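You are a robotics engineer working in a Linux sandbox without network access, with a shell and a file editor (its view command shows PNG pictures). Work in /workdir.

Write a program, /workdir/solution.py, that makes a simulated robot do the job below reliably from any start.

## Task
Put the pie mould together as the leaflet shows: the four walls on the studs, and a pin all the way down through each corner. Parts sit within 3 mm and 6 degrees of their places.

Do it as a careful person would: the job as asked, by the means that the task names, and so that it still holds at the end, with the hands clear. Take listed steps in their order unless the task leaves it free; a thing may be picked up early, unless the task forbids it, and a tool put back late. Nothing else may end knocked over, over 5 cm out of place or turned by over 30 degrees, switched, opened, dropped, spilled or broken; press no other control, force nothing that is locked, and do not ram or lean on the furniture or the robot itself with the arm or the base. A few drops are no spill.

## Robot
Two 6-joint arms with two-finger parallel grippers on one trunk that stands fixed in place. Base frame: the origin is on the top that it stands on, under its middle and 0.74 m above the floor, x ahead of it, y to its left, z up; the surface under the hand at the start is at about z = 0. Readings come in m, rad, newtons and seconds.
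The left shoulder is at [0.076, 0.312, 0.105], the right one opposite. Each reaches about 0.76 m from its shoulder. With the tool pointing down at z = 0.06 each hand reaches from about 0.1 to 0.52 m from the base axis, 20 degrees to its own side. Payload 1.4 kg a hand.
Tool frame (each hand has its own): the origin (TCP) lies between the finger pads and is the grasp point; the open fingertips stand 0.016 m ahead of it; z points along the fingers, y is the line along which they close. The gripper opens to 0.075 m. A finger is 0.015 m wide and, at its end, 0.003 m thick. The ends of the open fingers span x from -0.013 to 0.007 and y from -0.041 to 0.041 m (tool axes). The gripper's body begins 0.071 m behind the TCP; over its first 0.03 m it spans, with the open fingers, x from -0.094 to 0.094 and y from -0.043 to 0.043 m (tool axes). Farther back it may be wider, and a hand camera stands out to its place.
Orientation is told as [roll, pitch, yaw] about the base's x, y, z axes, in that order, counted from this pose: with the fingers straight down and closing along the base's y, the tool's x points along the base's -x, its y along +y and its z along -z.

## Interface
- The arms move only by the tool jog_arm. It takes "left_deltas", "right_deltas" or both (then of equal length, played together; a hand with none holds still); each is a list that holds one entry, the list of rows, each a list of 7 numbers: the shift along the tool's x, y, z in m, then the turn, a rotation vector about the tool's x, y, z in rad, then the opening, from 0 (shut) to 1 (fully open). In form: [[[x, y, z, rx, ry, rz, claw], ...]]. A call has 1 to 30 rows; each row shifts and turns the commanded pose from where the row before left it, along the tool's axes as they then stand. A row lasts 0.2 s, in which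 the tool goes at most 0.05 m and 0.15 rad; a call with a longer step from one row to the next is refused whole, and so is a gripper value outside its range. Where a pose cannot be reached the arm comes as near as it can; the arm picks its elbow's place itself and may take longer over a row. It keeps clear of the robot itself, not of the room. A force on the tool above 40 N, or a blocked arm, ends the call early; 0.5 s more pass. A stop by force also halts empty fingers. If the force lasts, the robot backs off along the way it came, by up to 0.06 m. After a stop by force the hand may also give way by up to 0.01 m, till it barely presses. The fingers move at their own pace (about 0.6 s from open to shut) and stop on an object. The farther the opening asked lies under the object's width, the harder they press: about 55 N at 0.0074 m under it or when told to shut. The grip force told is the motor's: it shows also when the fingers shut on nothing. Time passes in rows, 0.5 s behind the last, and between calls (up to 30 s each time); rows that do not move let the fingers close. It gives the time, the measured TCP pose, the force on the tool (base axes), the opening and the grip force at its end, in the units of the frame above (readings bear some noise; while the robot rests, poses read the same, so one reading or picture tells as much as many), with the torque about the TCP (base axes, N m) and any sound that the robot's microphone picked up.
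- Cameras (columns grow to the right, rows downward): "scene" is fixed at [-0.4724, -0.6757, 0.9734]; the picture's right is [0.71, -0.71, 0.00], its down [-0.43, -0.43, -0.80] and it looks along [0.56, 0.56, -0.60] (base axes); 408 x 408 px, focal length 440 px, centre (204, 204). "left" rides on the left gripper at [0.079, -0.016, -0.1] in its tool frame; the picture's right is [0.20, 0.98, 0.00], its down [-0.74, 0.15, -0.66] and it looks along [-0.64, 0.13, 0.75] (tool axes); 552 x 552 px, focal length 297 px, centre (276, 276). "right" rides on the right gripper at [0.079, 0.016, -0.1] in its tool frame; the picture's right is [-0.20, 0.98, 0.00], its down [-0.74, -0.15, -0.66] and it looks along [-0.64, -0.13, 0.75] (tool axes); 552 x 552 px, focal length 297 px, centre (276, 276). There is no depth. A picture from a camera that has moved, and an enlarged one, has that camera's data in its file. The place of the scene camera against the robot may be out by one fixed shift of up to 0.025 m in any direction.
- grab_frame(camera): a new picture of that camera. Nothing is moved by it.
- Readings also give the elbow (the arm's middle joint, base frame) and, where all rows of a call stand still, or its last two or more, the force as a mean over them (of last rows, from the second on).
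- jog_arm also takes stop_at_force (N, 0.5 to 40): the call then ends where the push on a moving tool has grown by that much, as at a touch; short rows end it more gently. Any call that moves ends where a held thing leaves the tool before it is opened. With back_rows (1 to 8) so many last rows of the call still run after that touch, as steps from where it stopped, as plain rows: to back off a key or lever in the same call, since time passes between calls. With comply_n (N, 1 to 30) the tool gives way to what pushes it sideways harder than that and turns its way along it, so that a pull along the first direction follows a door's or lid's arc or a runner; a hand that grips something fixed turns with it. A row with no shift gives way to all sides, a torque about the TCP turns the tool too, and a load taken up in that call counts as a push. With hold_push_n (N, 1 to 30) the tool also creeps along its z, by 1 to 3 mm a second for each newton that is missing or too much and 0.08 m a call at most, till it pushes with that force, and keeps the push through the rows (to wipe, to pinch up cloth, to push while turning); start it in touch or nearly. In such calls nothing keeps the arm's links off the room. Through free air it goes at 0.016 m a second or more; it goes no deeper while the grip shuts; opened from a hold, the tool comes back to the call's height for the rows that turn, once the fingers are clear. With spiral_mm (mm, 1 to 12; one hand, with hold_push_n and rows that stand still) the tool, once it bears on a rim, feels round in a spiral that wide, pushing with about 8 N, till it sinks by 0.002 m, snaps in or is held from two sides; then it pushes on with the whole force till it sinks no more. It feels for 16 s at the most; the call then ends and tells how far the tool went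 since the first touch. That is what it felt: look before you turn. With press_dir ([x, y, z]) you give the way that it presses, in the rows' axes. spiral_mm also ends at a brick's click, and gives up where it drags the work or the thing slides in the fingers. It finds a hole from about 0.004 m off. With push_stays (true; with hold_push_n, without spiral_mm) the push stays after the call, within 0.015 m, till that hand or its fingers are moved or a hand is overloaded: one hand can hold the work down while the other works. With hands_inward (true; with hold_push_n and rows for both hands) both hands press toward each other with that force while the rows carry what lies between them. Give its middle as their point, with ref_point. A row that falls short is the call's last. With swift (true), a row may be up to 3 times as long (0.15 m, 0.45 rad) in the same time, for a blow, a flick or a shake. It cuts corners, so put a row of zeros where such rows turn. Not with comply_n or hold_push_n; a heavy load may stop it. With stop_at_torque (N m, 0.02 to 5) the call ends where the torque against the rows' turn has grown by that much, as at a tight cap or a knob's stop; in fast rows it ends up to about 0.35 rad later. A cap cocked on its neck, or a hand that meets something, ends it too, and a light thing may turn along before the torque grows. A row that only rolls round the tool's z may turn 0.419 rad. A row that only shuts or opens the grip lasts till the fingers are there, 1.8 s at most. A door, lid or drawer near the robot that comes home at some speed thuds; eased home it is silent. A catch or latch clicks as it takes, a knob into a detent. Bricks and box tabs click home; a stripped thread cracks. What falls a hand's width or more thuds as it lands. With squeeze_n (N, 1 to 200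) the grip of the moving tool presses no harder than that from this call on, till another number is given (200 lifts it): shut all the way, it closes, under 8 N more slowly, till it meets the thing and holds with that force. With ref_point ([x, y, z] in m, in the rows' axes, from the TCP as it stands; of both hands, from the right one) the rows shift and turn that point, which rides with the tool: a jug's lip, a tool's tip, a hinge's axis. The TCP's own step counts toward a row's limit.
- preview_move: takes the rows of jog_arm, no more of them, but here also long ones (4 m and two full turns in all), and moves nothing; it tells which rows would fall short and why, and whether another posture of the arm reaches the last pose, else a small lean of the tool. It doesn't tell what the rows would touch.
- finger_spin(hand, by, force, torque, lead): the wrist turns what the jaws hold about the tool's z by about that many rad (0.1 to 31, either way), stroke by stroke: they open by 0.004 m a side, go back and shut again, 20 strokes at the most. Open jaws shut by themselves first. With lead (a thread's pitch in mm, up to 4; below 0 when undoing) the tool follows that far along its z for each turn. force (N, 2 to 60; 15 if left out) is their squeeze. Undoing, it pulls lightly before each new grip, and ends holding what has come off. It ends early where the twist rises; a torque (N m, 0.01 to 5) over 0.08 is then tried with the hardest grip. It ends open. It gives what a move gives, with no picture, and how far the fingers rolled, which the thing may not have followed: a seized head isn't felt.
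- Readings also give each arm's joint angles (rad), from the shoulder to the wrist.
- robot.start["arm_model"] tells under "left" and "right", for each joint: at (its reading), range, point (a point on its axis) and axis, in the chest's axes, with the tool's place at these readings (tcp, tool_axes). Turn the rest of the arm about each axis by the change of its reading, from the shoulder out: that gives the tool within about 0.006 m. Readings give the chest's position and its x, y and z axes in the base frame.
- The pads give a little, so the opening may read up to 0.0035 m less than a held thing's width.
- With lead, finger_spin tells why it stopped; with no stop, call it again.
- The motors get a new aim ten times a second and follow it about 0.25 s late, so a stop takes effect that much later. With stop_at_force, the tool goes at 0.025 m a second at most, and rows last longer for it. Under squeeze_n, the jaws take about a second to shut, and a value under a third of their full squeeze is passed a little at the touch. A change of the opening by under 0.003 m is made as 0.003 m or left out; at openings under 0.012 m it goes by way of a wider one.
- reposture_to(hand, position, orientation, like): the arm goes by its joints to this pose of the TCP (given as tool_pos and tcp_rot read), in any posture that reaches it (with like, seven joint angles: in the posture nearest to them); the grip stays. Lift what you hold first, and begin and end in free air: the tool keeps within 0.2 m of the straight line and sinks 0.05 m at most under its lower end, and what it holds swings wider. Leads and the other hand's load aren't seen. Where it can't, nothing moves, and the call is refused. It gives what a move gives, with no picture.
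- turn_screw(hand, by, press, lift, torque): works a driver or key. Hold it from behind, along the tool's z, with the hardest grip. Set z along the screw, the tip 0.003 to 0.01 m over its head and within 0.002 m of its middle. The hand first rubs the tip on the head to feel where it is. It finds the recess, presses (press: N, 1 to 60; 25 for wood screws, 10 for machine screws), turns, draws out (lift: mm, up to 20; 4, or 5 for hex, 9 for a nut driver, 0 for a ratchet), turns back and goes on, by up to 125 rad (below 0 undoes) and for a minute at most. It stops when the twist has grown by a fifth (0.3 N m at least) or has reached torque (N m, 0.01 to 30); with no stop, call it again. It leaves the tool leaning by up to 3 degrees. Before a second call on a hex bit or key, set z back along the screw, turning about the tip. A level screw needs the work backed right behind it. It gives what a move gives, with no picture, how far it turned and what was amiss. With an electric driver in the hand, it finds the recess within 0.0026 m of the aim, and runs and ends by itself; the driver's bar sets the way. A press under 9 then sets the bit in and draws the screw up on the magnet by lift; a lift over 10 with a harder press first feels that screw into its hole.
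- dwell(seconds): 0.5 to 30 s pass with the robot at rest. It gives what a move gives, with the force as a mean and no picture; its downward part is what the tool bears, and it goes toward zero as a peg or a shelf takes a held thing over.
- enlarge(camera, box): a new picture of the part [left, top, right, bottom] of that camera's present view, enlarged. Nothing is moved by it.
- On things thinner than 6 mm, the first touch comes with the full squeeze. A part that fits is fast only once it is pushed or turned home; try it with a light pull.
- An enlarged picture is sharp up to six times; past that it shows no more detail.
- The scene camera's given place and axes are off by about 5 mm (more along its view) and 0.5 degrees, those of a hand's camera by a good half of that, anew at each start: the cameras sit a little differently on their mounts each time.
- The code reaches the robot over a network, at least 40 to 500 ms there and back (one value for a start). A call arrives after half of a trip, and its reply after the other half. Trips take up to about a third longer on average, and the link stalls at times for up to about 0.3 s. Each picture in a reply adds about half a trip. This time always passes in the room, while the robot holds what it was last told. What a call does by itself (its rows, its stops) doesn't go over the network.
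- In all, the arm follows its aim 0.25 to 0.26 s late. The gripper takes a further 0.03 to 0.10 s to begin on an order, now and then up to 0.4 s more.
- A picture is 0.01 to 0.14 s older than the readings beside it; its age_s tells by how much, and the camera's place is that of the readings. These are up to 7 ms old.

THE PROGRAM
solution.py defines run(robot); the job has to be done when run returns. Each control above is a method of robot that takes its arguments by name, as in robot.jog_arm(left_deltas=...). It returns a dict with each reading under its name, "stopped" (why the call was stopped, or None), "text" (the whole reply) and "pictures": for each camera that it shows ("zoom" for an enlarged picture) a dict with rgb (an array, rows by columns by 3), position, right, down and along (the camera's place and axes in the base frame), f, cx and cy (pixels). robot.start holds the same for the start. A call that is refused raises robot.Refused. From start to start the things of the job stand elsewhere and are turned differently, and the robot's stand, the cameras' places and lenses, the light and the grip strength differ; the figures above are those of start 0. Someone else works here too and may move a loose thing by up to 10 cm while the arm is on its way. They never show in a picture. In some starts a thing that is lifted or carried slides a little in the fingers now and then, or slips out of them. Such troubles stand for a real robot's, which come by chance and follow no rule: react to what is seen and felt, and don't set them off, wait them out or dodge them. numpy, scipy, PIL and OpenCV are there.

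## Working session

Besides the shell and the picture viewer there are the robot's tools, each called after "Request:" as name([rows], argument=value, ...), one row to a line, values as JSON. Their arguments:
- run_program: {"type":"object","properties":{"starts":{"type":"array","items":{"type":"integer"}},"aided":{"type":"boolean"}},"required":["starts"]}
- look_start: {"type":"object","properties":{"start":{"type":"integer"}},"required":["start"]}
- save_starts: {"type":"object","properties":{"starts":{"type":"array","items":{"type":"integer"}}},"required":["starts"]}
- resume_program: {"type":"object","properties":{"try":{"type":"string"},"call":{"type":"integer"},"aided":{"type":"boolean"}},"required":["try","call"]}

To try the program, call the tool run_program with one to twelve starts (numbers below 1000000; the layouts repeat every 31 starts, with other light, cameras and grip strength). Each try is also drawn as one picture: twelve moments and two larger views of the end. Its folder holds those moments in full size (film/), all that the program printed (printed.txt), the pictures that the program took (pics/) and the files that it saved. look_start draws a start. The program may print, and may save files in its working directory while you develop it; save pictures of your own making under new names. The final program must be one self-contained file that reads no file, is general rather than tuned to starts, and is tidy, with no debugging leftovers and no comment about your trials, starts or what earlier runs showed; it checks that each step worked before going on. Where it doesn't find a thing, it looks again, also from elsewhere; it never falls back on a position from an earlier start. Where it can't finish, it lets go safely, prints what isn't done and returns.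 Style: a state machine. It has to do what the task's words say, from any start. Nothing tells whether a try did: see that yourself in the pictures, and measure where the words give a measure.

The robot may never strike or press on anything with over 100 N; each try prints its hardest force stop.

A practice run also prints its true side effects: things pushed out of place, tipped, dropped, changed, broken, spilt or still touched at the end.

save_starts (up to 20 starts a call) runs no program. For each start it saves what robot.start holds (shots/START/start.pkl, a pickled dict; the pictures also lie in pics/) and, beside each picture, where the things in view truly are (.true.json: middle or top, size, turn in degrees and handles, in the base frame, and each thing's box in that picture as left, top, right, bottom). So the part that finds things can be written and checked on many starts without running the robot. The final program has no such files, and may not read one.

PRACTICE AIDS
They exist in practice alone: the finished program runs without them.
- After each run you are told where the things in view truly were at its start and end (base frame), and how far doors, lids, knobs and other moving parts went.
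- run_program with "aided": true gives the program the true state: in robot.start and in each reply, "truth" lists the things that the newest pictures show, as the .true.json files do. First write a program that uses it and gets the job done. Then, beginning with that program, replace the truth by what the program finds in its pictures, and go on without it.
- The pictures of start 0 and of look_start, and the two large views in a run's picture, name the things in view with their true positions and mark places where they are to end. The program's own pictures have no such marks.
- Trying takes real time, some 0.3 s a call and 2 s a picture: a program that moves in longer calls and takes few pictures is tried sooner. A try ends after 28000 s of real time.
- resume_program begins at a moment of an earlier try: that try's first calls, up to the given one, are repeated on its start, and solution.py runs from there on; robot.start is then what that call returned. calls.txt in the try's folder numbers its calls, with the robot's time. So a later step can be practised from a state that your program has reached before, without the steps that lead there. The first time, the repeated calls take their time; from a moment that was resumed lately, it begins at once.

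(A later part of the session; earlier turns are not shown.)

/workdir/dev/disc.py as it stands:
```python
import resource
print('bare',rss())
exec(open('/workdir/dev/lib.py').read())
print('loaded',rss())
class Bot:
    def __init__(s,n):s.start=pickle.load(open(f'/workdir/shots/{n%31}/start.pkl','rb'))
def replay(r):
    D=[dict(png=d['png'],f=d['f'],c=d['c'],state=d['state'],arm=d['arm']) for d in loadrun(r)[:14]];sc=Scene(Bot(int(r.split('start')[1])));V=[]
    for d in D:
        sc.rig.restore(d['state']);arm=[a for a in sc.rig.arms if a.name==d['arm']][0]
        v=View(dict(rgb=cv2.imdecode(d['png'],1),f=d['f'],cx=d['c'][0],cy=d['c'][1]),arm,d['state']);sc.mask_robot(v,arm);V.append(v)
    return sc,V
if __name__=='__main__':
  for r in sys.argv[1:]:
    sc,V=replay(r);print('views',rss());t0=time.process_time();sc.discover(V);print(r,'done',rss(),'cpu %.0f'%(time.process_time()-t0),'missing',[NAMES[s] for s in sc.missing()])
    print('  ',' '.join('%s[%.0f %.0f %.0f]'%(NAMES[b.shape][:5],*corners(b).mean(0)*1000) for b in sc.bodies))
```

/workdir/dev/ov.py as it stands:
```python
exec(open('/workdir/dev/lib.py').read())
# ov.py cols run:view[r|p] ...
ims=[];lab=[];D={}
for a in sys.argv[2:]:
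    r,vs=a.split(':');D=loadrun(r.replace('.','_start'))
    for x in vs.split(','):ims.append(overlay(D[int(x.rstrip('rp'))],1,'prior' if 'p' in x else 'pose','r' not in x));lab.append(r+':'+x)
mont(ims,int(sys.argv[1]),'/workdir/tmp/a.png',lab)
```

```bash
cd /workdir; python dev/ov.py 4 035.214:55r,55,56r,56,59r,59,60r,72 && cp tmp/a.png tmp/b.png; python dev/ov.py 4 035.212:23r,23,24r,24,25r,25,3r,2r && echo ok; grep -n "found long\|FETCH long\|long.*UNSEEN" runs/035_start212/log.txt | grep -v long6 | cut -c1-150
```

```text
ok
9:  36.0    found long7 [0.426 0.272 0.045] yaw 70 tilt -14 None on None
53: 116.5 FETCH long7 left slot 0 cost 0.7 grip[0.0 0.4 52.2 180.0 0.0 0.0] 0.034
56: 126.7    v23 l x1.0 long7 q0.36 n332 UNSEEN d[-0.7 -4.5 -2.4 4.6 0.2 -0.7] 
58: 132.3    v24 l x1.0 long7 q0.30 n297 UNSEEN d[0.3 -2.1 0.1 -1.2 -0.0 -0.5] 
60: 136.1    v25 l x1.7 long7 q0.26 n294 UNSEEN d[-1.6 -1.6 2.2 -2.3 -1.5 0.5] 
76: 176.9    found long12 [0.427 0.272 0.045] yaw 70 tilt -15 None on None
81: 209.9 FETCH long12 left slot 0 cost 0.7 grip[0.0 0.4 52.2 180.0 0.0 0.0] 0.034
83: 215.5    v41 l x1.0 long12 q0.30 n307 UNSEEN d[2.0 -0.8 -1.0 0.5 0.6 -0.9] 
85: 220.3    v42 l x1.0 long12 q0.34 n269 UNSEEN d[-2.0 0.3 3.3 -1.8 0.3 0.0] 
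87: 224.7    v43 l x1.6 long12 q0.31 n262 UNSEEN d[2.1 -0.4 0.4 -0.8 -1.3 0.5] 
103: 265.0    found long13 [0.427 0.272 0.045] yaw 70 tilt -15 None on None
108: 297.7 FETCH long13 left slot 0 cost 0.8 grip[0.0 0.4 52.2 180.0 0.0 0.0] 0.034
110: 305.1    v59 l x1.0 long13 q0.31 n330 UNSEEN d[-0.1 -2.4 -0.5 1.9 0.3 0.7] 
112: 310.4    v60 l x1.0 long13 q0.34 n274 UNSEEN d[0.0 -2.2 -1.0 -0.9 2.1 -1.2] 
114: 316.4    v61 l x1.6 long13 q0.29 n316 UNSEEN d[2.8 -4.0 0.3 -4.0 1.5 -0.5] 
130: 356.2    found long14 [0.427 0.272 0.045] yaw 70 tilt -15 None on None
135: 386.4 FETCH long14 left slot 0 cost 0.8 grip[0.0 0.4 52.2 180.0 0.0 0.0] 0.034
137: 392.9    v77 l x1.0 long14 q0.30 n324 UNSEEN d[-0.2 1.3 -0.3 5.7 -1.3 2.4] 
139: 398.1    v78 l x1.0 long14 q0.32 n251 UNSEEN d[2.6 -2.0 -0.6 -1.3 -2.1 1.5] 
141: 403.5    v79 l x1.5 long14 q0.29 n246 UNSEEN d[1.6 -1.6 0.5 -1.4 4.2 -1.1] 
157: 445.1    found long15 [0.427 0.272 0.045] yaw 70 tilt -15 None on None
162: 477.9 FETCH long15 left slot 0 cost 0.8 grip[0.0 0.4 52.2 180.0 0.0 0.0] 0.034
164: 484.0    v95 l x1.4 long15 q0.32 n309 UNSEEN d[2.3 -1.1 -0.1 4.0 0.5 0.1] 
166: 489.8    v96 l x1.0 long15 q0.27 n302 UNSEEN d[0.2 -2.3 2.4 -4.2 1.3 0.0] 
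168: 494.7    v97 l x1.0 long15 q0.28 n255 UNSEEN d[0.7 0.2 1.4 -0.9 1.5 -1.2] 
184: 537.1    found long16 [0.427 0.272 0.044] yaw 70 tilt -15 None on None
189: 571.5 FETCH long16 left slot 0 cost 0.8 grip[0.0 0.4 52.2 180.0 0.0 0.0] 0.034
191: 577.7    v113 l x1.5 long16 q0.27 n262 UNSEEN d[0.9 0.7 -0.1 2.0 0.9 -0.7] 
193: 584.2    v114 l x1.0 long16 q0.27 n294 UNSEEN d[1.3 -1.9 1.2 -2.2 1.8 -0.4] 
195: 588.7    v115 l x1.6 long16 q0.32 n275 UNSEEN d[1.8 -0.7 -2.4 4.1 -0.2 0.4] 
211: 628.7    found long17 [0.427 0.272 0.045] yaw 70 tilt -15 None on None
216: 662.4 FETCH long17 left slot 0 cost 0.8 grip[0.0 0.4 52.2 180.0 0.0 0.0] 0.034
218: 668.9    v131 l x1.0 long17 q0.31 n228 UNSEEN d[-0.2 -0.6 -4.0 1.7 -2.8 3.0] 
220: 674.5    v132 l x1.0 long17 q0.27 n319 UNSEEN d[-0.3 -2.2 1.9 -3.7 1.4 -0.5] 
222: 680.6    v133 l x1.6 long17 q0.21 n267 UNSEEN d[3.4 -4.8 -4.4 -0.5 0.2 0.5] 
238: 720.4    found long18 [0.427 0.272 0.044] yaw 70 tilt -15 None on None
243: 750.5 FETCH long18 left slot 0 cost 0.8 grip[0.0 0.4 52.2 180.0 0.0 0.0] 0.034
245: 756.8    v149 l x1.4 long18 q0.25 n238 UNSEEN d[0.2 -2.8 -4.2 0.8 0.8 0.5] 
247: 762.1    v150 l x1.0 long18 q0.29 n306 UNSEEN d[0.4 -1.7 2.5 -3.5 -2.0 2.3] 
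249: 766.1    v151 l x1.6 long18 q0.29 n315 UNSEEN d[0.7 -1.8 0.5 -1.7 1.2 -0.7] 
265: 807.5    found long19 [0.427 0.272 0.044] yaw 70 tilt -15 None on None
270: 839.3 FETCH long19 left slot 0 cost 0.8 grip[0.0 0.4 52.2 180.0 0.0 0.0] 0.034
272: 845.3    v167 l x1.0 long19 q0.26 n281 UNSEEN d[3.2 1.4 0.6 0.9 1.7 -0.4] 
274: 851.2    v168 l x1.0 long19 q0.36 n277 UNSEEN d[0.1 -5.8 -1.8 -0.1 1.9 -1.3] 
276: 856.0    v169 l x1.0 long19 q0.38 n263 UNSEEN d[-0.6 -1.3 -1.7 0.7 0.7 -0.5] 
292: 897.6    found long20 [0.427 0.272 0.044] yaw 70 tilt -15 None on None
297: 930.1 FETCH long20 left slot 0 cost 0.9 grip[0.0 0.4 52.2 180.0 0.0 0.0] 0.034
299: 938.1    v185 l x1.0 long20 q0.28 n280 UNSEEN d[2.0 -1.7 2.0 -2.0 0.3 0.7] 
301: 943.0    v186 l x1.0 long20 q0.29 n251 UNSEEN d[3.0 -1.9 -0.6 -0.5 -2.3 1.9] 
303: 947.1    v187 l x1.8 long20 q0.34 n283 UNSEEN d[1.0 -3.6 -4.1 -1.5 0.5 -0.1] 
319: 987.2    found long21 [0.427 0.272 0.044] yaw 70 tilt -15 None on None
324:1022.6 FETCH long21 left slot 0 cost 0.8 grip[0.0 0.4 52.2 180.0 0.0 0.0] 0.034
326:1029.5    v203 l x1.0 long21 q0.23 n314 UNSEEN d[3.6 -3.3 0.5 -2.8 2.3 -1.3] 
328:1035.2    v204 l x1.0 long21 q0.27 n236 UNSEEN d[-0.5 -1.7 -2.4 2.6 0.7 0.5] 
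340:1060.3    v207 l x1.0 long21 q0.30 n133 UNSEEN d[-1.7 -1.4 0.8 -0.8 2.4 -0.7] hold[-0.0 0.0 0.0 0.0 0.0 0.0]
342:1068.1    v208 r x1.9 long21 q0.21 n132 UNSEEN d[-3.7 0.4 -0.8 -0.6 1.7 -1.0] hold[-0.0 0.0 0.0 0.0 0.0 0.0]
344:1074.0    v209 r x1.0 long21 q0.28 n194 UNSEEN d[1.9 -0.1 5.9 0.7 -1.4 -0.6] hold[-0.0 0.0 0.0 0.0 0.0 0.0]
346:1080.8    v210 r x1.7 long21 q0.42 n159 UNSEEN d[1.5 -9.2 -0.1 -0.4 -1.6 -0.8] hold[-0.0 0.0 0.0 0.0 0.0 0.0]
354:1118.7    v211 r x2.0 long21 q0.26 n242 UNSEEN d[0.1 1.7 -0.8 0.5 0.4 -0.3] hold[-0.0 0.0 0.0 0.0 0.0 0.0]
357:1123.8    v212 r x1.0 long21 q0.34 n247 UNSEEN d[-1.3 1.3 -0.2 -0.1 0.7 1.0] hold[-0.0 0.0 0.0 0.0 0.0 0.0]
360:1127.7    v213 r x2.3 long21 q0.26 n238 UNSEEN d[-0.5 3.8 0.1 1.3 -0.3 0.7] hold[-0.0 0.0 0.0 0.0 0.0 0.0]
362:1127.7    v214 l x1.0 long21 q0.28 n135 UNSEEN d[-1.8 -1.3 0.3 -0.4 3.4 -0.7] hold[-0.0 0.0 0.0 0.0 0.0 0.0]
370:1142.0 FETCH long21 right slot 0 cost 0.6 grip[4.1 0.4 52.5 178.5 0.0 -23.5] 0.034
373:1149.6    v215 r x1.0 long21 q0.31 n276 UNSEEN d[0.6 -2.2 -0.1 -1.1 -0.0 0.9] 
375:1158.0    v216 r x1.0 long21 q0.38 n241 UNSEEN d[-0.8 -4.2 -1.2 -2.8 -0.7 0.2] 
377:1162.1    v217 r x1.6 long21 q0.33 n286 UNSEEN d[1.3 4.1 3.6 1.9 -1.2 1.1] 
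393:1202.8    found long22 [0.222 0.097 0.031] yaw 18 tilt 1 None on None
398:1227.8 FETCH long22 left slot 0 cost 0.9 grip[0.0 0.4 52.2 180.0 0.0 0.0] 0.034
574:1479.9    v273 r x1.0 long22 q0.71 n9 UNSEEN d[-0.1 0.0 -0.0 -0.3 -0.0 0.2] 
```

View /workdir/tmp/a.png

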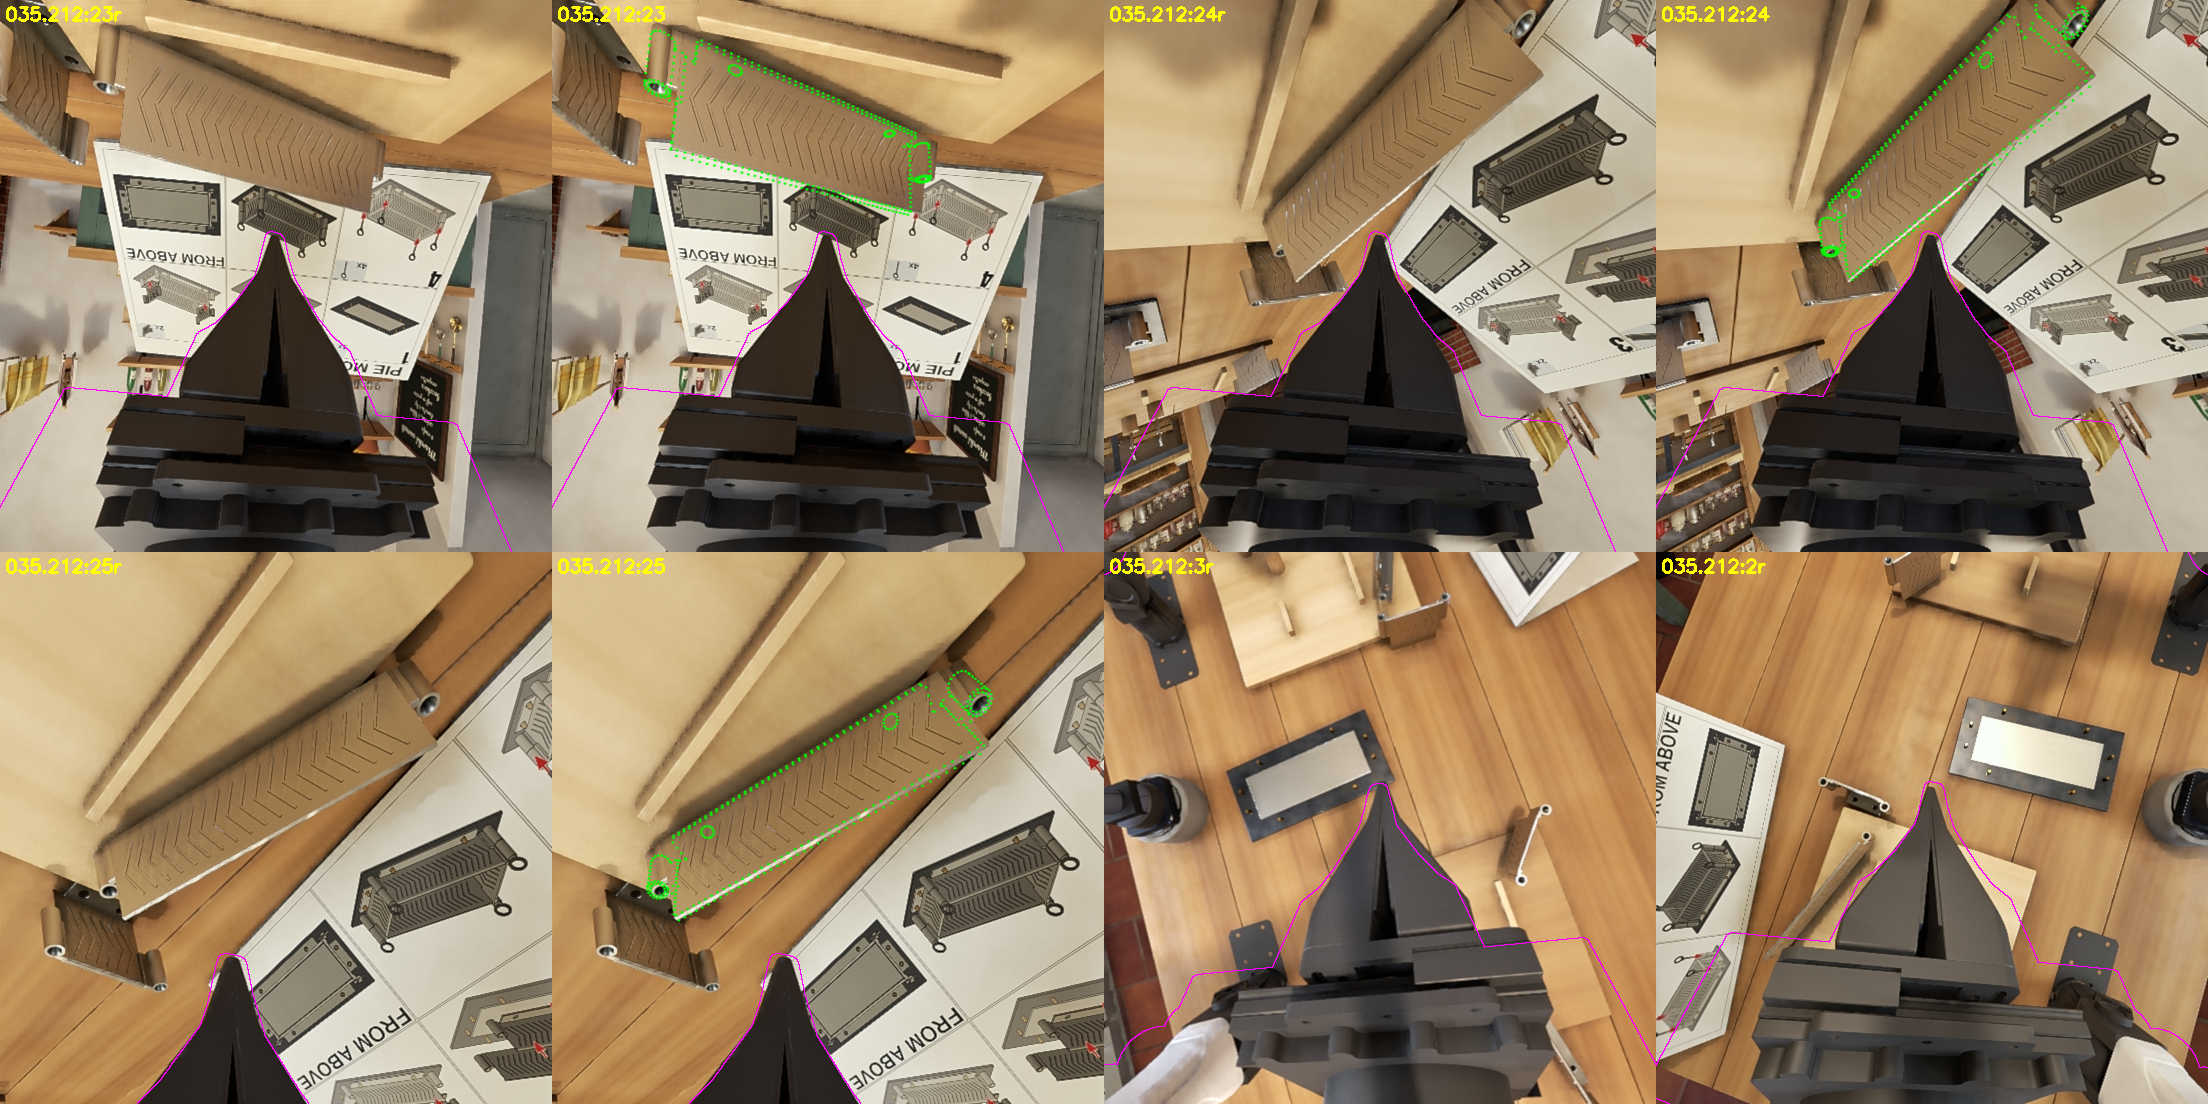

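View /workdir/tmp/b.png

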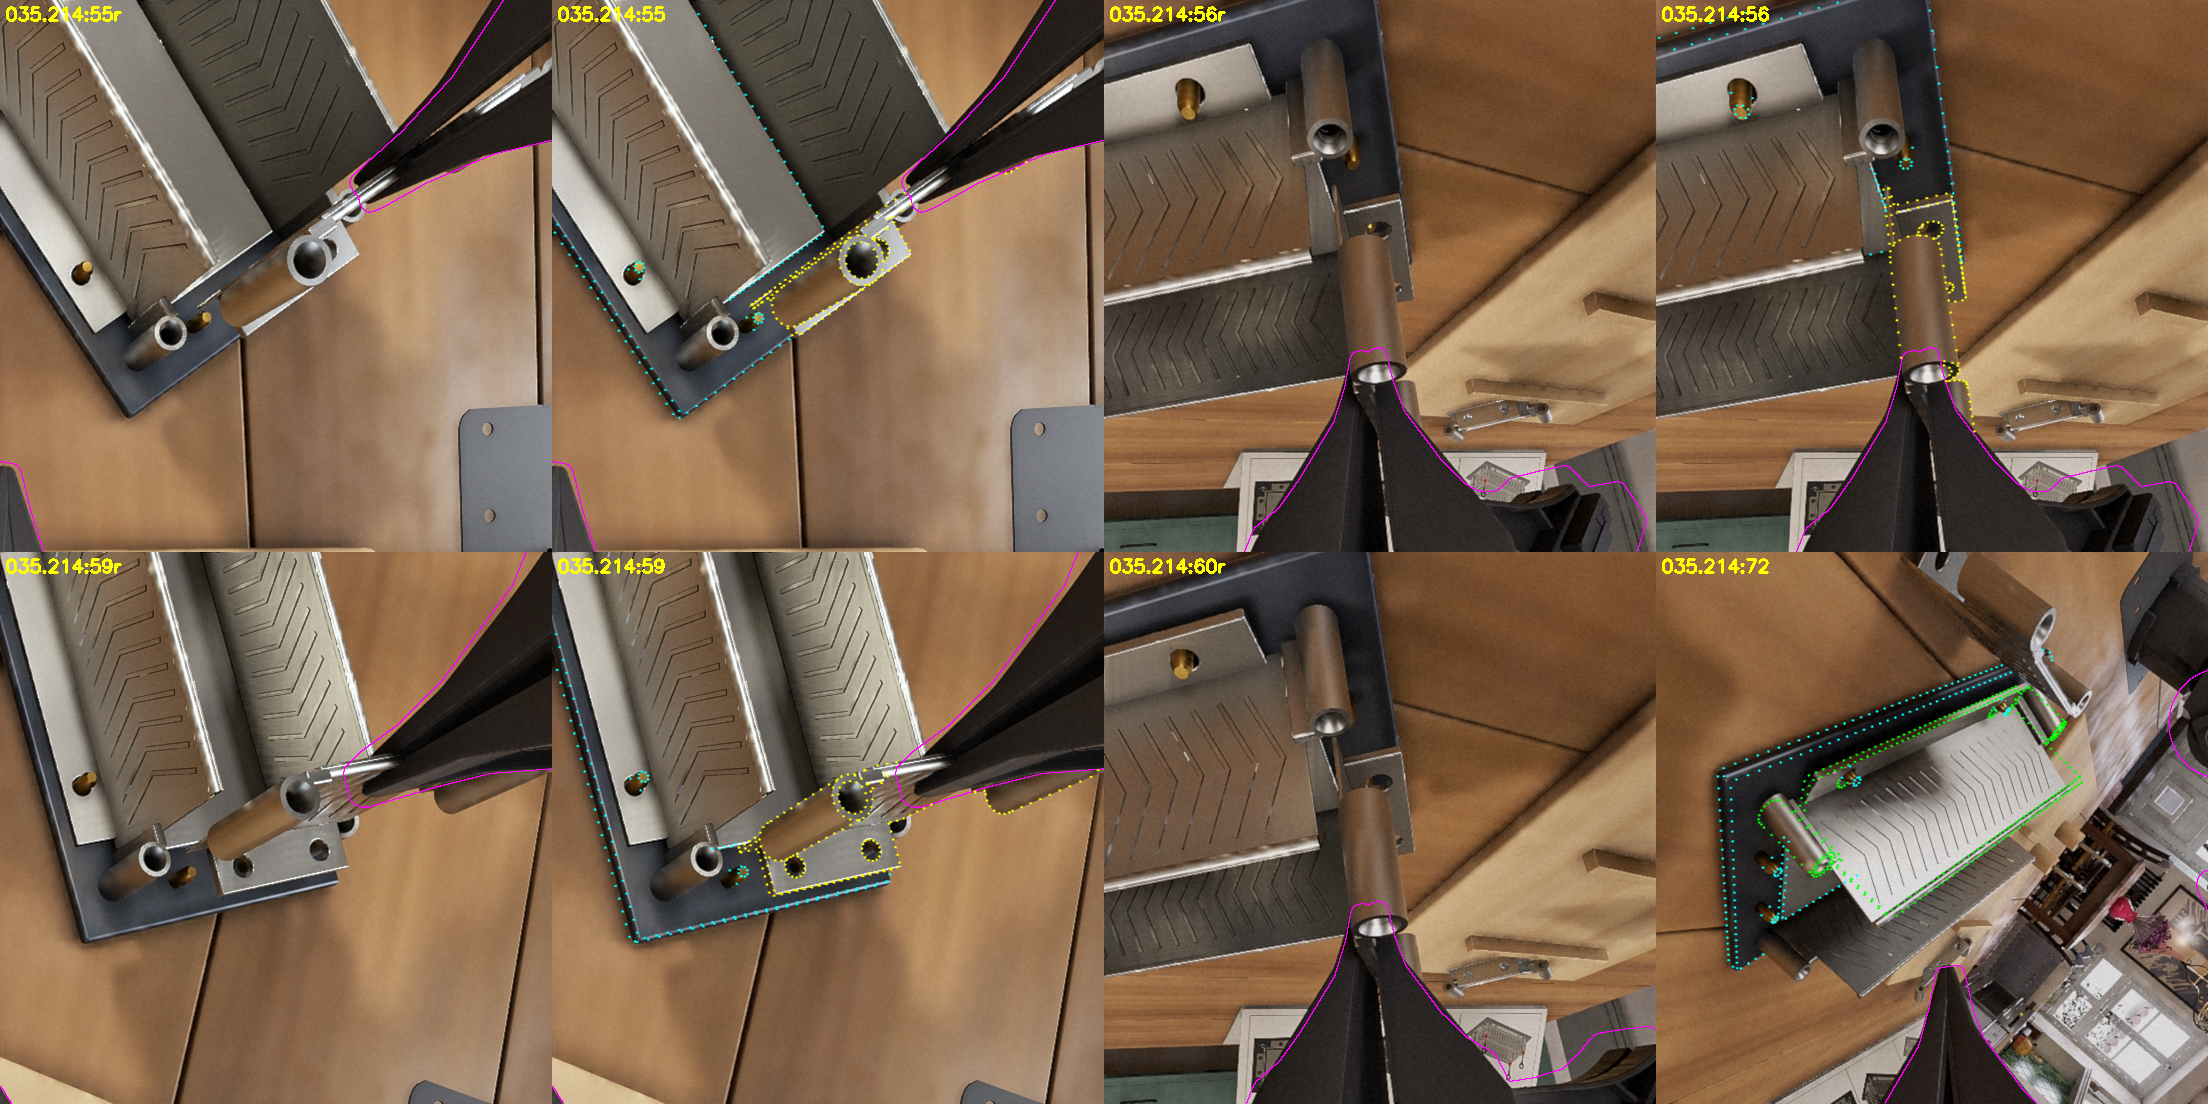

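```bash
cd /workdir; cat src/c_vision.py; cat src/b_shapes.py | sed -n 1,209p | grep -n -i -A32 "def wall\|def _wall\|WALL_TOP =" | head -110
```

```text
# ------------------------------------------------------------------ matching outlines to edges

BEARINGS, LAB_SCALE = 12, 128


class Lens:
    """A camera's pose and projection, and the pixels that the robot itself doesn't cover."""

    def __init__(self, T, f, centre, size):
        self.pose, self.f, self.centre, self.size = T, f, np.array(centre) - 0.5, size
        self.uncover()

    def uncover(self):
        self.free, self._maps = np.ones((self.size, self.size), np.uint8), {}

    def pixels(self, points):
        return points[..., :2] / np.maximum(points[..., 2:], 1e-4) * self.f + self.centre

    def shows(self, pixels):
        cell = np.clip(np.round(pixels), 0, self.size - 1).astype(int)
        inside = ((pixels > 2) & (pixels < self.size - 3)).all(-1)
        return inside & (self.free[cell[..., 1], cell[..., 0]] > 0)

    def cover(self, pieces, balls=np.zeros((0, 4))):
        """Mask convex pieces and balls."""
        back = inv(self.pose)
        for piece in pieces:
            piece = apply(back, piece)
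            if piece[:, Z].min() > 0.01:
                hull = cv2.convexHull(np.round(self.pixels(piece)).astype(np.int32))
                cv2.fillConvexPoly(self.free, hull, 0)
                cv2.polylines(self.free, [hull], True, 0, int(0.022 * self.f) + 1)
        balls = carry(back, balls)
        for ball in balls[balls[:, Z] > balls[:, 3]]:
            cv2.circle(self.free, self.pixels(ball[:3]).astype(int).tolist(),
                       int(ball[3] / ball[Z] * self.f), 0, -1)

    def cover_edges(self, outline):
        half = 0.5 * outline.spacing[:, None] * outline.tangents
        strokes = np.stack([outline.pixels - half, outline.pixels + half], 1)
        cv2.polylines(self.free, list(np.round(strokes).astype(np.int32)), False, 0, 3)


class View(Lens):
    """A picture, the arms' readings when it was taken, and the edge maps that are made from it."""

    def __init__(self, picture, arm, state):
        super().__init__(arm.camera.pose, picture['f'], (picture['cx'], picture['cy']), len(picture['rgb']))
        lab = cv2.cvtColor(np.float32(picture['rgb']) / 255, cv2.COLOR_RGB2Lab)
        lab = cv2.GaussianBlur(lab * np.float32([1, 1.3, 1.3]), (0, 0), 0.7)
        self.lab, self.arm, self.state = (LAB_SCALE * lab).astype(np.int16), arm, state

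    def edge_maps(self, reach):
        if reach not in self._maps:
            self._maps[reach] = (127 * self.bearing_maps(np.eye(4), reach)).astype(np.int8)
        return self._maps[reach]

    def bearing_maps(self, plane, reach):
        """For each bearing in a plane, at half size: how clearly an edge that runs so is within reach."""
        gx, gy = (cv2.Sobel(self.lab, cv2.CV_32F, i, 1 - i) / (8 * LAB_SCALE) for i in (1, 0))
        cos2, sin2 = (gy * gy - gx * gx).sum(2), -2 * (gx * gy).sum(2)
        power = np.hypot(cos2, sin2) + 1e-6
        strength, cos2, sin2 = power / (power + 16) * self.free, cos2 / power, sin2 / power
        u, v = ((np.arange(self.size) - self.centre[:, None]) / self.f).astype(np.float32)
        maps = []
        for way in (plane @ turn(Z, np.arange(BEARINGS) * np.pi / BEARINGS))[:, :3, X].astype(np.float32):
            x, y = way[X] - u * way[Z], way[Y] - v[:, None] * way[Z]
            agreement = (cos2 * (x * x - y * y) + sin2 * (2 * x * y)) / (x * x + y * y + 1e-9)
            edges = cv2.dilate(strength * np.exp(3 * agreement - 3), np.ones((2 * int(0.7 * reach) + 1,) * 2))
            maps.append(cv2.GaussianBlur(edges, (0, 0), 0.7 * reach)[::2, ::2].copy())
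        maps = np.array(maps)
        maps -= 0.7 * maps.mean(0)
        maps[:, [0, -1]] = maps[:, :, [0, -1]] = 0
        return maps


def bearing_of(ways):
    return np.round(np.arctan2(ways[:, Y], ways[:, X]) * BEARINGS / np.pi).astype(int) % BEARINGS


class Outline:
    """The edge points of a shape at a pose that a camera sees past the screens (other bodies)."""

    def __init__(self, lens, shape, at, screens=(), clip=True):
        T = inv(lens.pose) @ at
        eye = inv(T)[:3, 3]
        own = shape.outline(eye)
        seen = apply(T, own)
        keep = np.flatnonzero((seen[:, Z] > 0.02) & (lens.shows(lens.pixels(seen)) | (not clip)))
        keep = keep[~shape.hides(eye, own[keep])]
        for screen in screens:
            back = inv(screen.pose) @ lens.pose
            keep = keep[~screen.shape.hides(back[:3, 3], apply(back, seen[keep]))]
        own, seen = own[keep], seen[keep]
        self.group, self.pixels, self.scale = shape.group[keep], lens.pixels(seen), lens.f / seen[:, Z]
        slope = np.concatenate([np.tile(np.eye(2), (len(keep), 1, 1)),
                                -seen[:, :2, None] / seen[:, None, 2:]], 2) @ T[:3, :3]
        tangent = np.einsum('nij,nj->ni', slope, shape.along[keep])
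        length = norm(tangent) + 1e-9
        self.tangents = tangent / length[:, None]
        self.normals = self.tangents[:, ::-1] * (-1, 1)
        self.weight = np.minimum(1, 1.2 * length)
        self.spacing, self.contrast = shape.step * self.weight * self.scale, shape.contrast
        slope = slope * self.scale[:, None, None]
        self.motion = np.concatenate([slope, np.cross(own[:, None], slope)], 2)
        self.pull = np.einsum('ni,nij->nj', self.normals, self.motion)

    def trust(self, found, blur=0.0):
        """Weights of the points' offsets; points on one edge share much of their error."""
        found = found * self.weight
        crowd = np.bincount(self.group, found, 1)[self.group]
        return found / (1 + crowd / 10) / (0.6 + blur ** 2 + (0.4 * MM * self.scale) ** 2)

    def peaks(self, view, reach):
        """Offsets and strengths of the edges that cross each point's normal."""
        steps = np.arange(-reach - 0.5, reach + 0.75, 0.5)
        profile = np.float32(0)
        for aside in (-1, 0, 1):
            at = (self.pixels + aside * self.tangents)[:, None] + steps[:, None] * self.normals[:, None]
            profile = profile + cv2.remap(view.lab, at.astype(np.float32), None, cv2.INTER_LINEAR,
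                                          borderMode=cv2.BORDER_REPLICATE)
        slope = norm(profile[:, 2:] - profile[:, :-2]) / (3 * LAB_SCALE)
        before, here, after = slope[:, :-2], slope[:, 1:-1], slope[:, 2:]
        top = (here > before) & (here >= after)
        offsets = steps[2:-2] + top * 0.25 * (before - after) / np.minimum(before - 2 * here + after, -1e-6)
        # An edge in the picture belongs to the nearest of the model's parallel edges.
        across = self.normals @ self.pixels.T - (self.normals * self.pixels).sum(1)[:, None]
        along = abs(self.tangents @ self.pixels.T - (self.tangents * self.pixels).sum(1)[:, None])
        rival = ((abs(self.normals @ self.normals.T) > 0.97) & (along < 0.6 * self.spacing[:, None])
                 & (abs(across) > 0.3 + 0.12 * along))
        high = np.where(rival & (across > 0), across, 99).min(1)[:, None] / 2
        low = np.where(rival & (across < 0), across, -99).max(1)[:, None] / 2
        clear = np.clip(np.minimum(high, -low)[:, 0] / 1.5, 0.3, 1)
        strength = here ** 2 / (here ** 2 + self.contrast ** 2)
        return offsets, top * strength * (offsets < high) * (offsets > low), clear


@dataclass
class Fit:
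    """A pose, what the edges tell about it, and which share of how many edge points was found."""
    pose: np.ndarray
    information: np.ndarray
    gradient: np.ndarray
    quality: float = 0.0
    count: float = 0.0

    @property
    def seen(self):
        return self.count > 15 and self.quality > 0.42


def rough_fit(views, shape, T, cov, screens, rng):
    """Random search within the covariance for the pose whose outline lies best on edges."""
    for _ in range(2):
        root = np.linalg.cholesky(cov + 1e-14 * np.eye(6))
        outlines = {view: Outline(view, shape, T, screens, clip=len(views) > 1) for view in views}
        outlines = {view: outline for view, outline in outlines.items() if len(outline.weight) >= 8}
        if not outlines:
            break
        motions = np.vstack([outline.motion for outline in outlines.values()]) @ root
        wander = np.sqrt(np.median((motions ** 2).sum(2)))
        some = slice(None, None, max(1, len(motions) // (90 + 40 * len(outlines))))
        tries = rng.standard_normal((int(np.clip(150 * wander, 400, 4000)), 6))
        tries[0] = 0
        for step in (0.35, 0.2, 0.1, 0.05, 0):
            score = weight = 0
            for view, outline in outlines.items():
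                moved = tries.astype(np.float32) @ (outline.motion[some] @ root).reshape(-1, 6).T
                at = outline.pixels[some] + moved.reshape(len(tries), -1, 2)
                maps = view.edge_maps(4 if wander > 20 else 2)
                at = np.clip(at / 2 + 0.5, 0, maps.shape[1] - 1).astype(np.int32)
                found = maps[bearing_of(outline.tangents[some]), at[..., 1], at[..., 0]]
                score, weight = score + found @ outline.weight[some], weight + outline.weight[some].sum()
            best = tries[np.argsort(0.003 * (tries ** 2).sum(1) - score / weight / 127)[:16]]
            tries = np.vstack([best, np.repeat(best, 25, 0) + step * rng.standard_normal((400, 6))])
        T, cov = T @ from_twist(root @ best[0]), cov * (5 / wander) ** 2
        if wander < 10:
            break
    return T


def fine_fit(views, shape, T, expected, cov, screens):
    """Pull the outline onto the edges near it, against the expected pose and its covariance."""
    prior = np.linalg.inv(cov + 1e-14 * np.eye(6))
    for least_blur in (2.5, 1.6, 1.1, 0.8):
        sights = []
        for view in views:
            outline = Outline(view, shape, T, screens)
            if len(outline.weight) >= 8:
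                blur = max(least_blur, np.sqrt(least_blur) * 0.3 * MM * np.median(outline.scale))
                sights.append((outline, blur, *outline.peaks(view, int(3 * blur + 1))))
        if not sights:
            return Fit(T, np.zeros((6, 6)), np.zeros(6))
        drawn, step = prior @ to_twist(inv(T) @ expected), np.zeros(6)
        for _ in range(4):
            information = gradient = found = count = 0
            for outline, blur, offsets, strength, clear in sights:
                match = strength * np.exp(-0.5 * ((offsets - (outline.pull @ step)[:, None]) / blur) ** 2)
                total = match.sum(1) + 1e-9
                pull = outline.pull.T * outline.trust(clear * total / (total + 0.15), blur - 0.8)
                information = information + pull @ outline.pull
                gradient = gradient + pull @ ((match * offsets).sum(1) / total)
                found, count = found + match.max(1) @ (outline.weight * clear), count + outline.weight @ clear
            step = np.linalg.solve(information + prior, gradient + drawn)
        T = T @ from_twist(step)
    return Fit(T, information, gradient - information @ step, found / count, count)


def fit_shape(views, shape, T, cov, screens, rng):
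    return fine_fit(views, shape, rough_fit(views, shape, T, cov, screens, rng), T, cov, screens)


class Chart:
    """Views laid over each other on level planes; edges at a plane's height line up on it."""
    CELL, LAYER, BORDER = 0.004, 0.006, 60

    def __init__(self, views, low, high):
        self.low, self._levels, self.sheets = np.array(low), {}, {}
        self.cells = ((high - self.low) / self.CELL).astype(int)
        for view in views:
            grey = np.clip((42 - norm(view.lab[::2, ::2, 1:] / LAB_SCALE)) / 24, 0, 1)
            maps = np.vstack([view.bearing_maps(inv(view.pose), 2), grey[None]])
            self.sheets[view] = (127 * maps + 128).astype(np.uint8)

    def level(self, layer):
        """Edge maps, and last a map of how far the colour is from wood's."""
        if layer not in self._levels:
            axes = (low + self.CELL * np.arange(-self.BORDER, count + self.BORDER)
                    for low, count in zip(self.low, self.cells))
            points = np.insert(np.stack(np.meshgrid(*axes), -1), Z, layer * self.LAYER, -1)
            total, weight = np.zeros((BEARINGS + 1, *points.shape[:2]), np.float32), np.float32(0.3)
            for view, sheets in self.sheets.items():
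                seen = apply(inv(view.pose), points)
                pixels = view.pixels(seen).astype(np.float32)
                share = np.float32(view.shows(pixels) * np.minimum(1, 0.4 / norm(seen)) ** 3)
                for channel, sheet in zip(total, sheets):
                    laid = cv2.remap(sheet, pixels / 2, None, cv2.INTER_LINEAR)
                    channel += share * (laid - np.float32(128))
                weight = weight + share
            self._levels[layer] = np.round(total / weight).astype(np.int16)
        return self._levels[layer]

    def search(self, shape, rest, grey, count, turning=np.pi):
        """The best (score, pose) for a shape that rests like this, anywhere and turned up to so far."""
        points, along = apply(rest, shape.points), shape.along @ rest[:3, :3].T
        above = inv(rest)[:3] @ (0.02, 0.03, 1, 1)
        level = (abs(along[:, Z]) < 0.3) & (points[:, Z] < 0.09)
        keep = np.flatnonzero(level & ~shape.hides(above, shape.outline(above)))
        keep = keep[np.linspace(0, len(keep) - 1, min(len(keep), 70)).astype(int)]
        low, high = shape.boxes[0]
        face = apply(rest, low + (high - low) * np.random.default_rng(0).uniform(0.1, 0.9, (16, 3)))
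        points = np.vstack([points[keep], face[face[:, Z] < 0.09]])
        layers = np.round(points[:, Z] / self.LAYER).astype(int)
        columns, rows = self.cells
        steps = 2 * int(turning * (160 * norm(points[:, :2]).max() + 4))
        best, best_heading = np.full((rows, columns), -128, np.float32), np.zeros((rows, columns))
        for angle in np.linspace(-turning, turning, steps, endpoint=False):
            cells = np.round(apply(turn(Z, angle), points) / self.CELL).astype(int) + self.BORDER
            channels = np.full(len(points), -1)
            channels[:len(keep)] = bearing_of(apply(turn(Z, angle), along[keep]))
            edges, colour = np.zeros((2, rows, columns), np.int16)
            for (x, y, _), layer, channel in zip(cells, layers, channels):
                total = colour if channel < 0 else edges
                total += self.level(layer)[channel, y:y + rows, x:x + columns]
            score = edges / np.float32(len(keep)) + colour * np.float32(grey / (len(points) - len(keep)))
            best_heading[score > best] = angle
            best = np.maximum(best, score)
        found = []
        for _ in range(count):
            y, x = np.unravel_index(best.argmax(), best.shape)
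            place = shift(*(self.low + self.CELL * np.array((x, y)))) @ turn(Z, best_heading[y, x])
            found.append((best[y, x], place @ rest))
            cv2.circle(best, (int(x), int(y)), 7, -128, -1)
        return found
140:def wall_shape(length, flange, hole, knuckle, knuckle_span, step):
141-    """x runs along the wall, y outward to the flange, z up from its foot; lengths are halves."""
142-    shape = Shape(step)
143-    shape.box((-length, length), (-1.1, 0.3), (0, WALL_TOP - 1.5))
144-    shape.box((-flange, flange), (0, FLANGE_WIDTH), (0, 2.7))
145-    shape.rod((0, 0.4, WALL_TOP - 1.5), X, (1 - length, length - 1), 1.55, ends=())
146-    for i in (-1, 1):
147-        for z in (0, 2.7):
148-            shape.circle((i * hole, HOLE_OUT, z), Z, 3.8)
149-        shape.rod((i * knuckle, KNUCKLE_OUT, 0), Z, knuckle_span, 6, count=18)
150-        shape.circle((i * knuckle, KNUCKLE_OUT, knuckle_span[1]), Z, 4.3)
151-        shape.box((i * (knuckle - 11.6), i * (knuckle - 4)), (-0.2, 3.4), knuckle_span)
152-    return shape.finish()
153-
154-
155-def pin_shape():
156-    """The origin is the ring's middle, z points up the pin and y through the ring."""
157-    shape = Shape(3, contrast=1.6)  # the shaft mirrors what is around it
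158-    shape.rod((0, 0, 0), Z, (PIN_TIP + 3, PIN_COLLAR), 2, ends=())
159-    shape.rod((0, 0, 0), Z, (PIN_COLLAR, PIN_COLLAR + 3), 5.1)
160-    for radius in (-1.95, 1.95):
161-        shape.circle((0, 0, 0), Y, 9.9, 24, radius)
162-    for i in (-1, 1):
163-        shape.box((i * 8.5, i * 11.3), (-1.5, 1.5), (-4, 4), edges=False)
164-        shape.box((-4, 4), (-1.5, 1.5), (i * 8.5, i * 11.3), edges=False)
165-    return shape.finish()
166-
167-
168-def board_shape(hand):
169-    """A board with two rails and two posts; the two boards are mirror images."""
170-    shape = Shape(8)
171-    shape.box((-145, 145), (-130, 130), (0, BOARD_TOP))
172-    shape.box((62.6, 70), (-75, 75), (BOARD_TOP, 24))
--
195:def wall_slots(headings, out):
196-    return turn(Z, np.array(headings) * DEG) @ shift(0, (out - KNUCKLE_OUT) * MM, PLATE_TOP * MM)
197-
198-
199-# Where the parts belong in the mould floor's frame, and where the pins wait in a board's frame.
200-SLOTS = {LONG_WALL: wall_slots((0, 180), CORNER[Y]), SHORT_WALL: wall_slots((90, 270), CORNER[X]),
201-         PIN: shift(*(np.array(QUADRANTS) * CORNER * MM).T, PIN_SEAT * MM)}
202-STANDS = {shape: shift(*(np.array(POSTS) * (1, hand) * MM).T, (BOARD_TOP - PIN_TIP) * MM) @ turn(Z, np.pi / 2)
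203-          for hand, shape in BOARDS.items()}
204-SPINS = turn(Z, np.arange(0, 360, 30) * DEG)
205-# The points of a part that are lined up on its way down, and those that show that it sits.
206-AIM_POINTS = {LONG_WALL: np.array([(-75, HOLE_OUT, 0), (75, HOLE_OUT, 0), (0, 0, 30)]) * MM,
207-              SHORT_WALL: np.array([(-25, HOLE_OUT, 0), (25, HOLE_OUT, 0), (0, 0, 35)]) * MM,
208-              PIN: np.array([(0, 0, PIN_TIP), (0, 0, -40)]) * MM}
209-SEAT_POINTS = {**AIM_POINTS, PIN: np.array([(0, 0, PIN_COLLAR)]) * MM}
```

```bash
cd /workdir; cat dev/lib.py | head -60; echo ----; cat dev/disc2.py; echo ----; cat dev/disc.py; echo; cat dev/ed.py
```

```text
import sys,pickle,glob,time,json
sys.path.insert(0,'/workdir');from tools_mont import mont
for _f in sorted(glob.glob('/workdir/src/[a-y]_*.py')): exec(compile(open(_f).read(),_f,'exec'))
cv2.setNumThreads(1);np.set_printoptions(precision=4,suppress=True,linewidth=200)
def picpose(p): return pose(Rotation.from_matrix(np.c_[p['right'],p['down'],p['along']]),p['position'])
def readpose(r,h): return pose(Rotation.from_euler('xyz',r[h+'_tcp_rot']),r[h+'_tool_pos'])@TOOL_DOWN
def draw(v,items,scale=1,mask=True):
    im=v.rgb[...,::-1].copy()
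    if mask: im[(v.free>0)&(cv2.erode(v.free,np.ones((3,3),np.uint8))==0)]=(255,0,255)
    im=cv2.resize(im,None,fx=scale,fy=scale,interpolation=cv2.INTER_CUBIC)
    for it in items:
        sh,T,col=it[:3];o=Outline(v,sh,T,it[3] if len(it)>3 else ())
        for a,b in zip((o.pixels+.5)*scale-.5,o.normals):
            t=np.array([b[1],-b[0]])*1.2;cv2.line(im,tuple(((a-t)*16).astype(int).tolist()),tuple(((a+t)*16).astype(int).tolist()),col,1,cv2.LINE_AA,4)
    return im
class Replay:
    class Refused(Exception):pass
    def __init__(s,path): s.log=pickle.load(open(path,'rb'));s.start=s.log[0][2];s.i=1
    def __getattr__(s,name):
        def call(**kw):
            n,k,r=s.log[s.i];assert n==name,(n,name,s.i);s.i+=1;return r
        return call
def truths(log):
    out=[]
    for n,k,r in log:
        for t in r.get('truth') or []:
            if 'mould' in t['name'] and not any(u['name']==t['name'] and norm(np.array(u['centre'])-t['centre'])<.02 for u in out):out.append(t)
    return out
def true_pose(t):
    n=t['name'];c=np.array(t['centre']);y=t['yaw']*DEG
    if 'floor' in n:return shift(c[0],c[1],c[2]-.0085)@turn(Z,y)
    if 'board' in n:return shift(*c[:2])@turn(Z,y+np.pi/2)
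    if 'pin' in n:return shift(*c)@turn(Z,y)@shift(z=.0275)
    if 'leaflet' in n:return shift(*c[:2])@turn(Z,y+np.pi/2)@shift(x=-.0965)
    return shift(*c)@turn(Z,y+np.pi)@turn(X,t.get('tilt',0)*DEG)@shift(0,-.008,-.031)
class Fake:
    def __init__(s,shape,pose):s.shape,s.pose=shape,pose
def fakeviews(s,K={}):
    if not K:K.update(pickle.load(open('/workdir/tmp/t6.pkl','rb')))
    log=pickle.load(open(f'/workdir/runs/009_start{s}/rec.pkl','rb'));pics=[list(r['pictures'].values())[0] for n,k,r in log if n=='grab_frame'];V=[]
    for p,(T,rgb,free) in zip(pics,K[s]):
        a=Fake(None,None);a.q=0;a.camera=Fake(None,T);v=View(p,a);v.free=free;V.append(v)
    return V,truths(log)
SH=list(NAMES)
def getview(d,cam=None):
    a=Fake(None,None);a.camera=Fake(None,np.eye(4) if cam is None else cam)
    rgb=cv2.imdecode(d['png'],1);v=View(dict(rgb=rgb,f=d['f'],cx=d['c'][0],cy=d['c'][1]),a,d['state']);v.rgb=rgb;v.free=cv2.imdecode(d['free'],0);return v
def scr(o):return [Fake(SH[k],T) for k,T in o['screens']]
def loadrun(r):return pickle.load(open(f'/workdir/runs/{r}/dump.pkl','rb'))
def overlay(d,scale=1,which='pose',lines=True):
    v=getview(d);im=draw(v,[],scale)
    for o in d['obs'] if lines else []:
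        v.pose=o['cam'];L=Outline(v,SH[o['shape']],o[which],scr(o));col=[(255,255,0),(0,255,0),(0,255,255),(0,0,255),(0,255,0),(0,255,0),(0,255,0)][o['shape']]
        for a in (L.pixels+.5)*scale-.5:cv2.circle(im,tuple((a*16).astype(int).tolist()),10,col,-1,cv2.LINE_AA,4)
    return im
----
__name__='x';exec(open('/workdir/dev/disc.py').read())
import re
for r in sys.argv[1:]:
    old=[]
    for l in open(f'/workdir/runs/{r}/log.txt'):
        m=re.search(r'found (\D+)\d+ \[(.*?)\] yaw (\S+) tilt (\S+)',l)
        if m:old.append((m[1],np.array(m[2].split(),float),float(m[3]),float(m[4])))
        elif old:break
    try:sc,V=replay(r)
    except Exception as e:print(r,'skip',e);continue
    sc.discover(V);new=[(NAMES[b.shape].replace('mould ','').replace(' wall',''),corners(b).mean(0),heading(b.pose)/DEG,np.arctan2(b.pose[2,1],b.pose[2,2])/DEG) for b in sc.bodies]
    off=new[0][1]-old[0][1];out=[]
    for n,p,y,t in old:
        c=[o for o in new if o[0]==n]
        if not c:out.append(n+' MISSING');continue
        o=min(c,key=lambda o:norm(o[1]-off-p));d=norm(o[1]-off-p);dy=(o[2]-y+180)%360-180
        if n in('floor','pin'):dy=(dy+90)%180-90
        if d>.008 or abs(dy)>6 or abs(o[3]-t)>6:out.append('%s d%.0f yaw%.0f tilt%.0f'%(n,d*1000,dy,o[3]-t))
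    print(r,len(old),len(new),(off*1000).round(),out,rss()[1],flush=True)
----
import resource
print('bare',rss())
exec(open('/workdir/dev/lib.py').read())
print('loaded',rss())
class Bot:
    def __init__(s,n):s.start=pickle.load(open(f'/workdir/shots/{n%31}/start.pkl','rb'))
def replay(r):
    D=[dict(png=d['png'],f=d['f'],c=d['c'],state=d['state'],arm=d['arm']) for d in loadrun(r)[:14]];sc=Scene(Bot(int(r.split('start')[1])));V=[]
    for d in D:
        sc.rig.restore(d['state']);arm=[a for a in sc.rig.arms if a.name==d['arm']][0]
        v=View(dict(rgb=cv2.imdecode(d['png'],1),f=d['f'],cx=d['c'][0],cy=d['c'][1]),arm,d['state']);sc.mask_robot(v,arm);V.append(v)
    return sc,V
if __name__=='__main__':
  for r in sys.argv[1:]:
    sc,V=replay(r);print('views',rss());t0=time.process_time();sc.discover(V);print(r,'done',rss(),'cpu %.0f'%(time.process_time()-t0),'missing',[NAMES[s] for s in sc.missing()])
    print('  ',' '.join('%s[%.0f %.0f %.0f]'%(NAMES[b.shape][:5],*corners(b).mean(0)*1000) for b in sc.bodies))

A,B_,C,D,E_,F,G,H=['/workdir/src/'+n+'.py' for n in 'a_geom b_shapes c_vision d_filter e_rig f_scene g_plan h_job'.split()]
def sub(f,a,b):
    s=open(f).read();assert s.count(a)==1,(f,s.count(a),a);open(f,'w').write(s.replace(a,b))
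```

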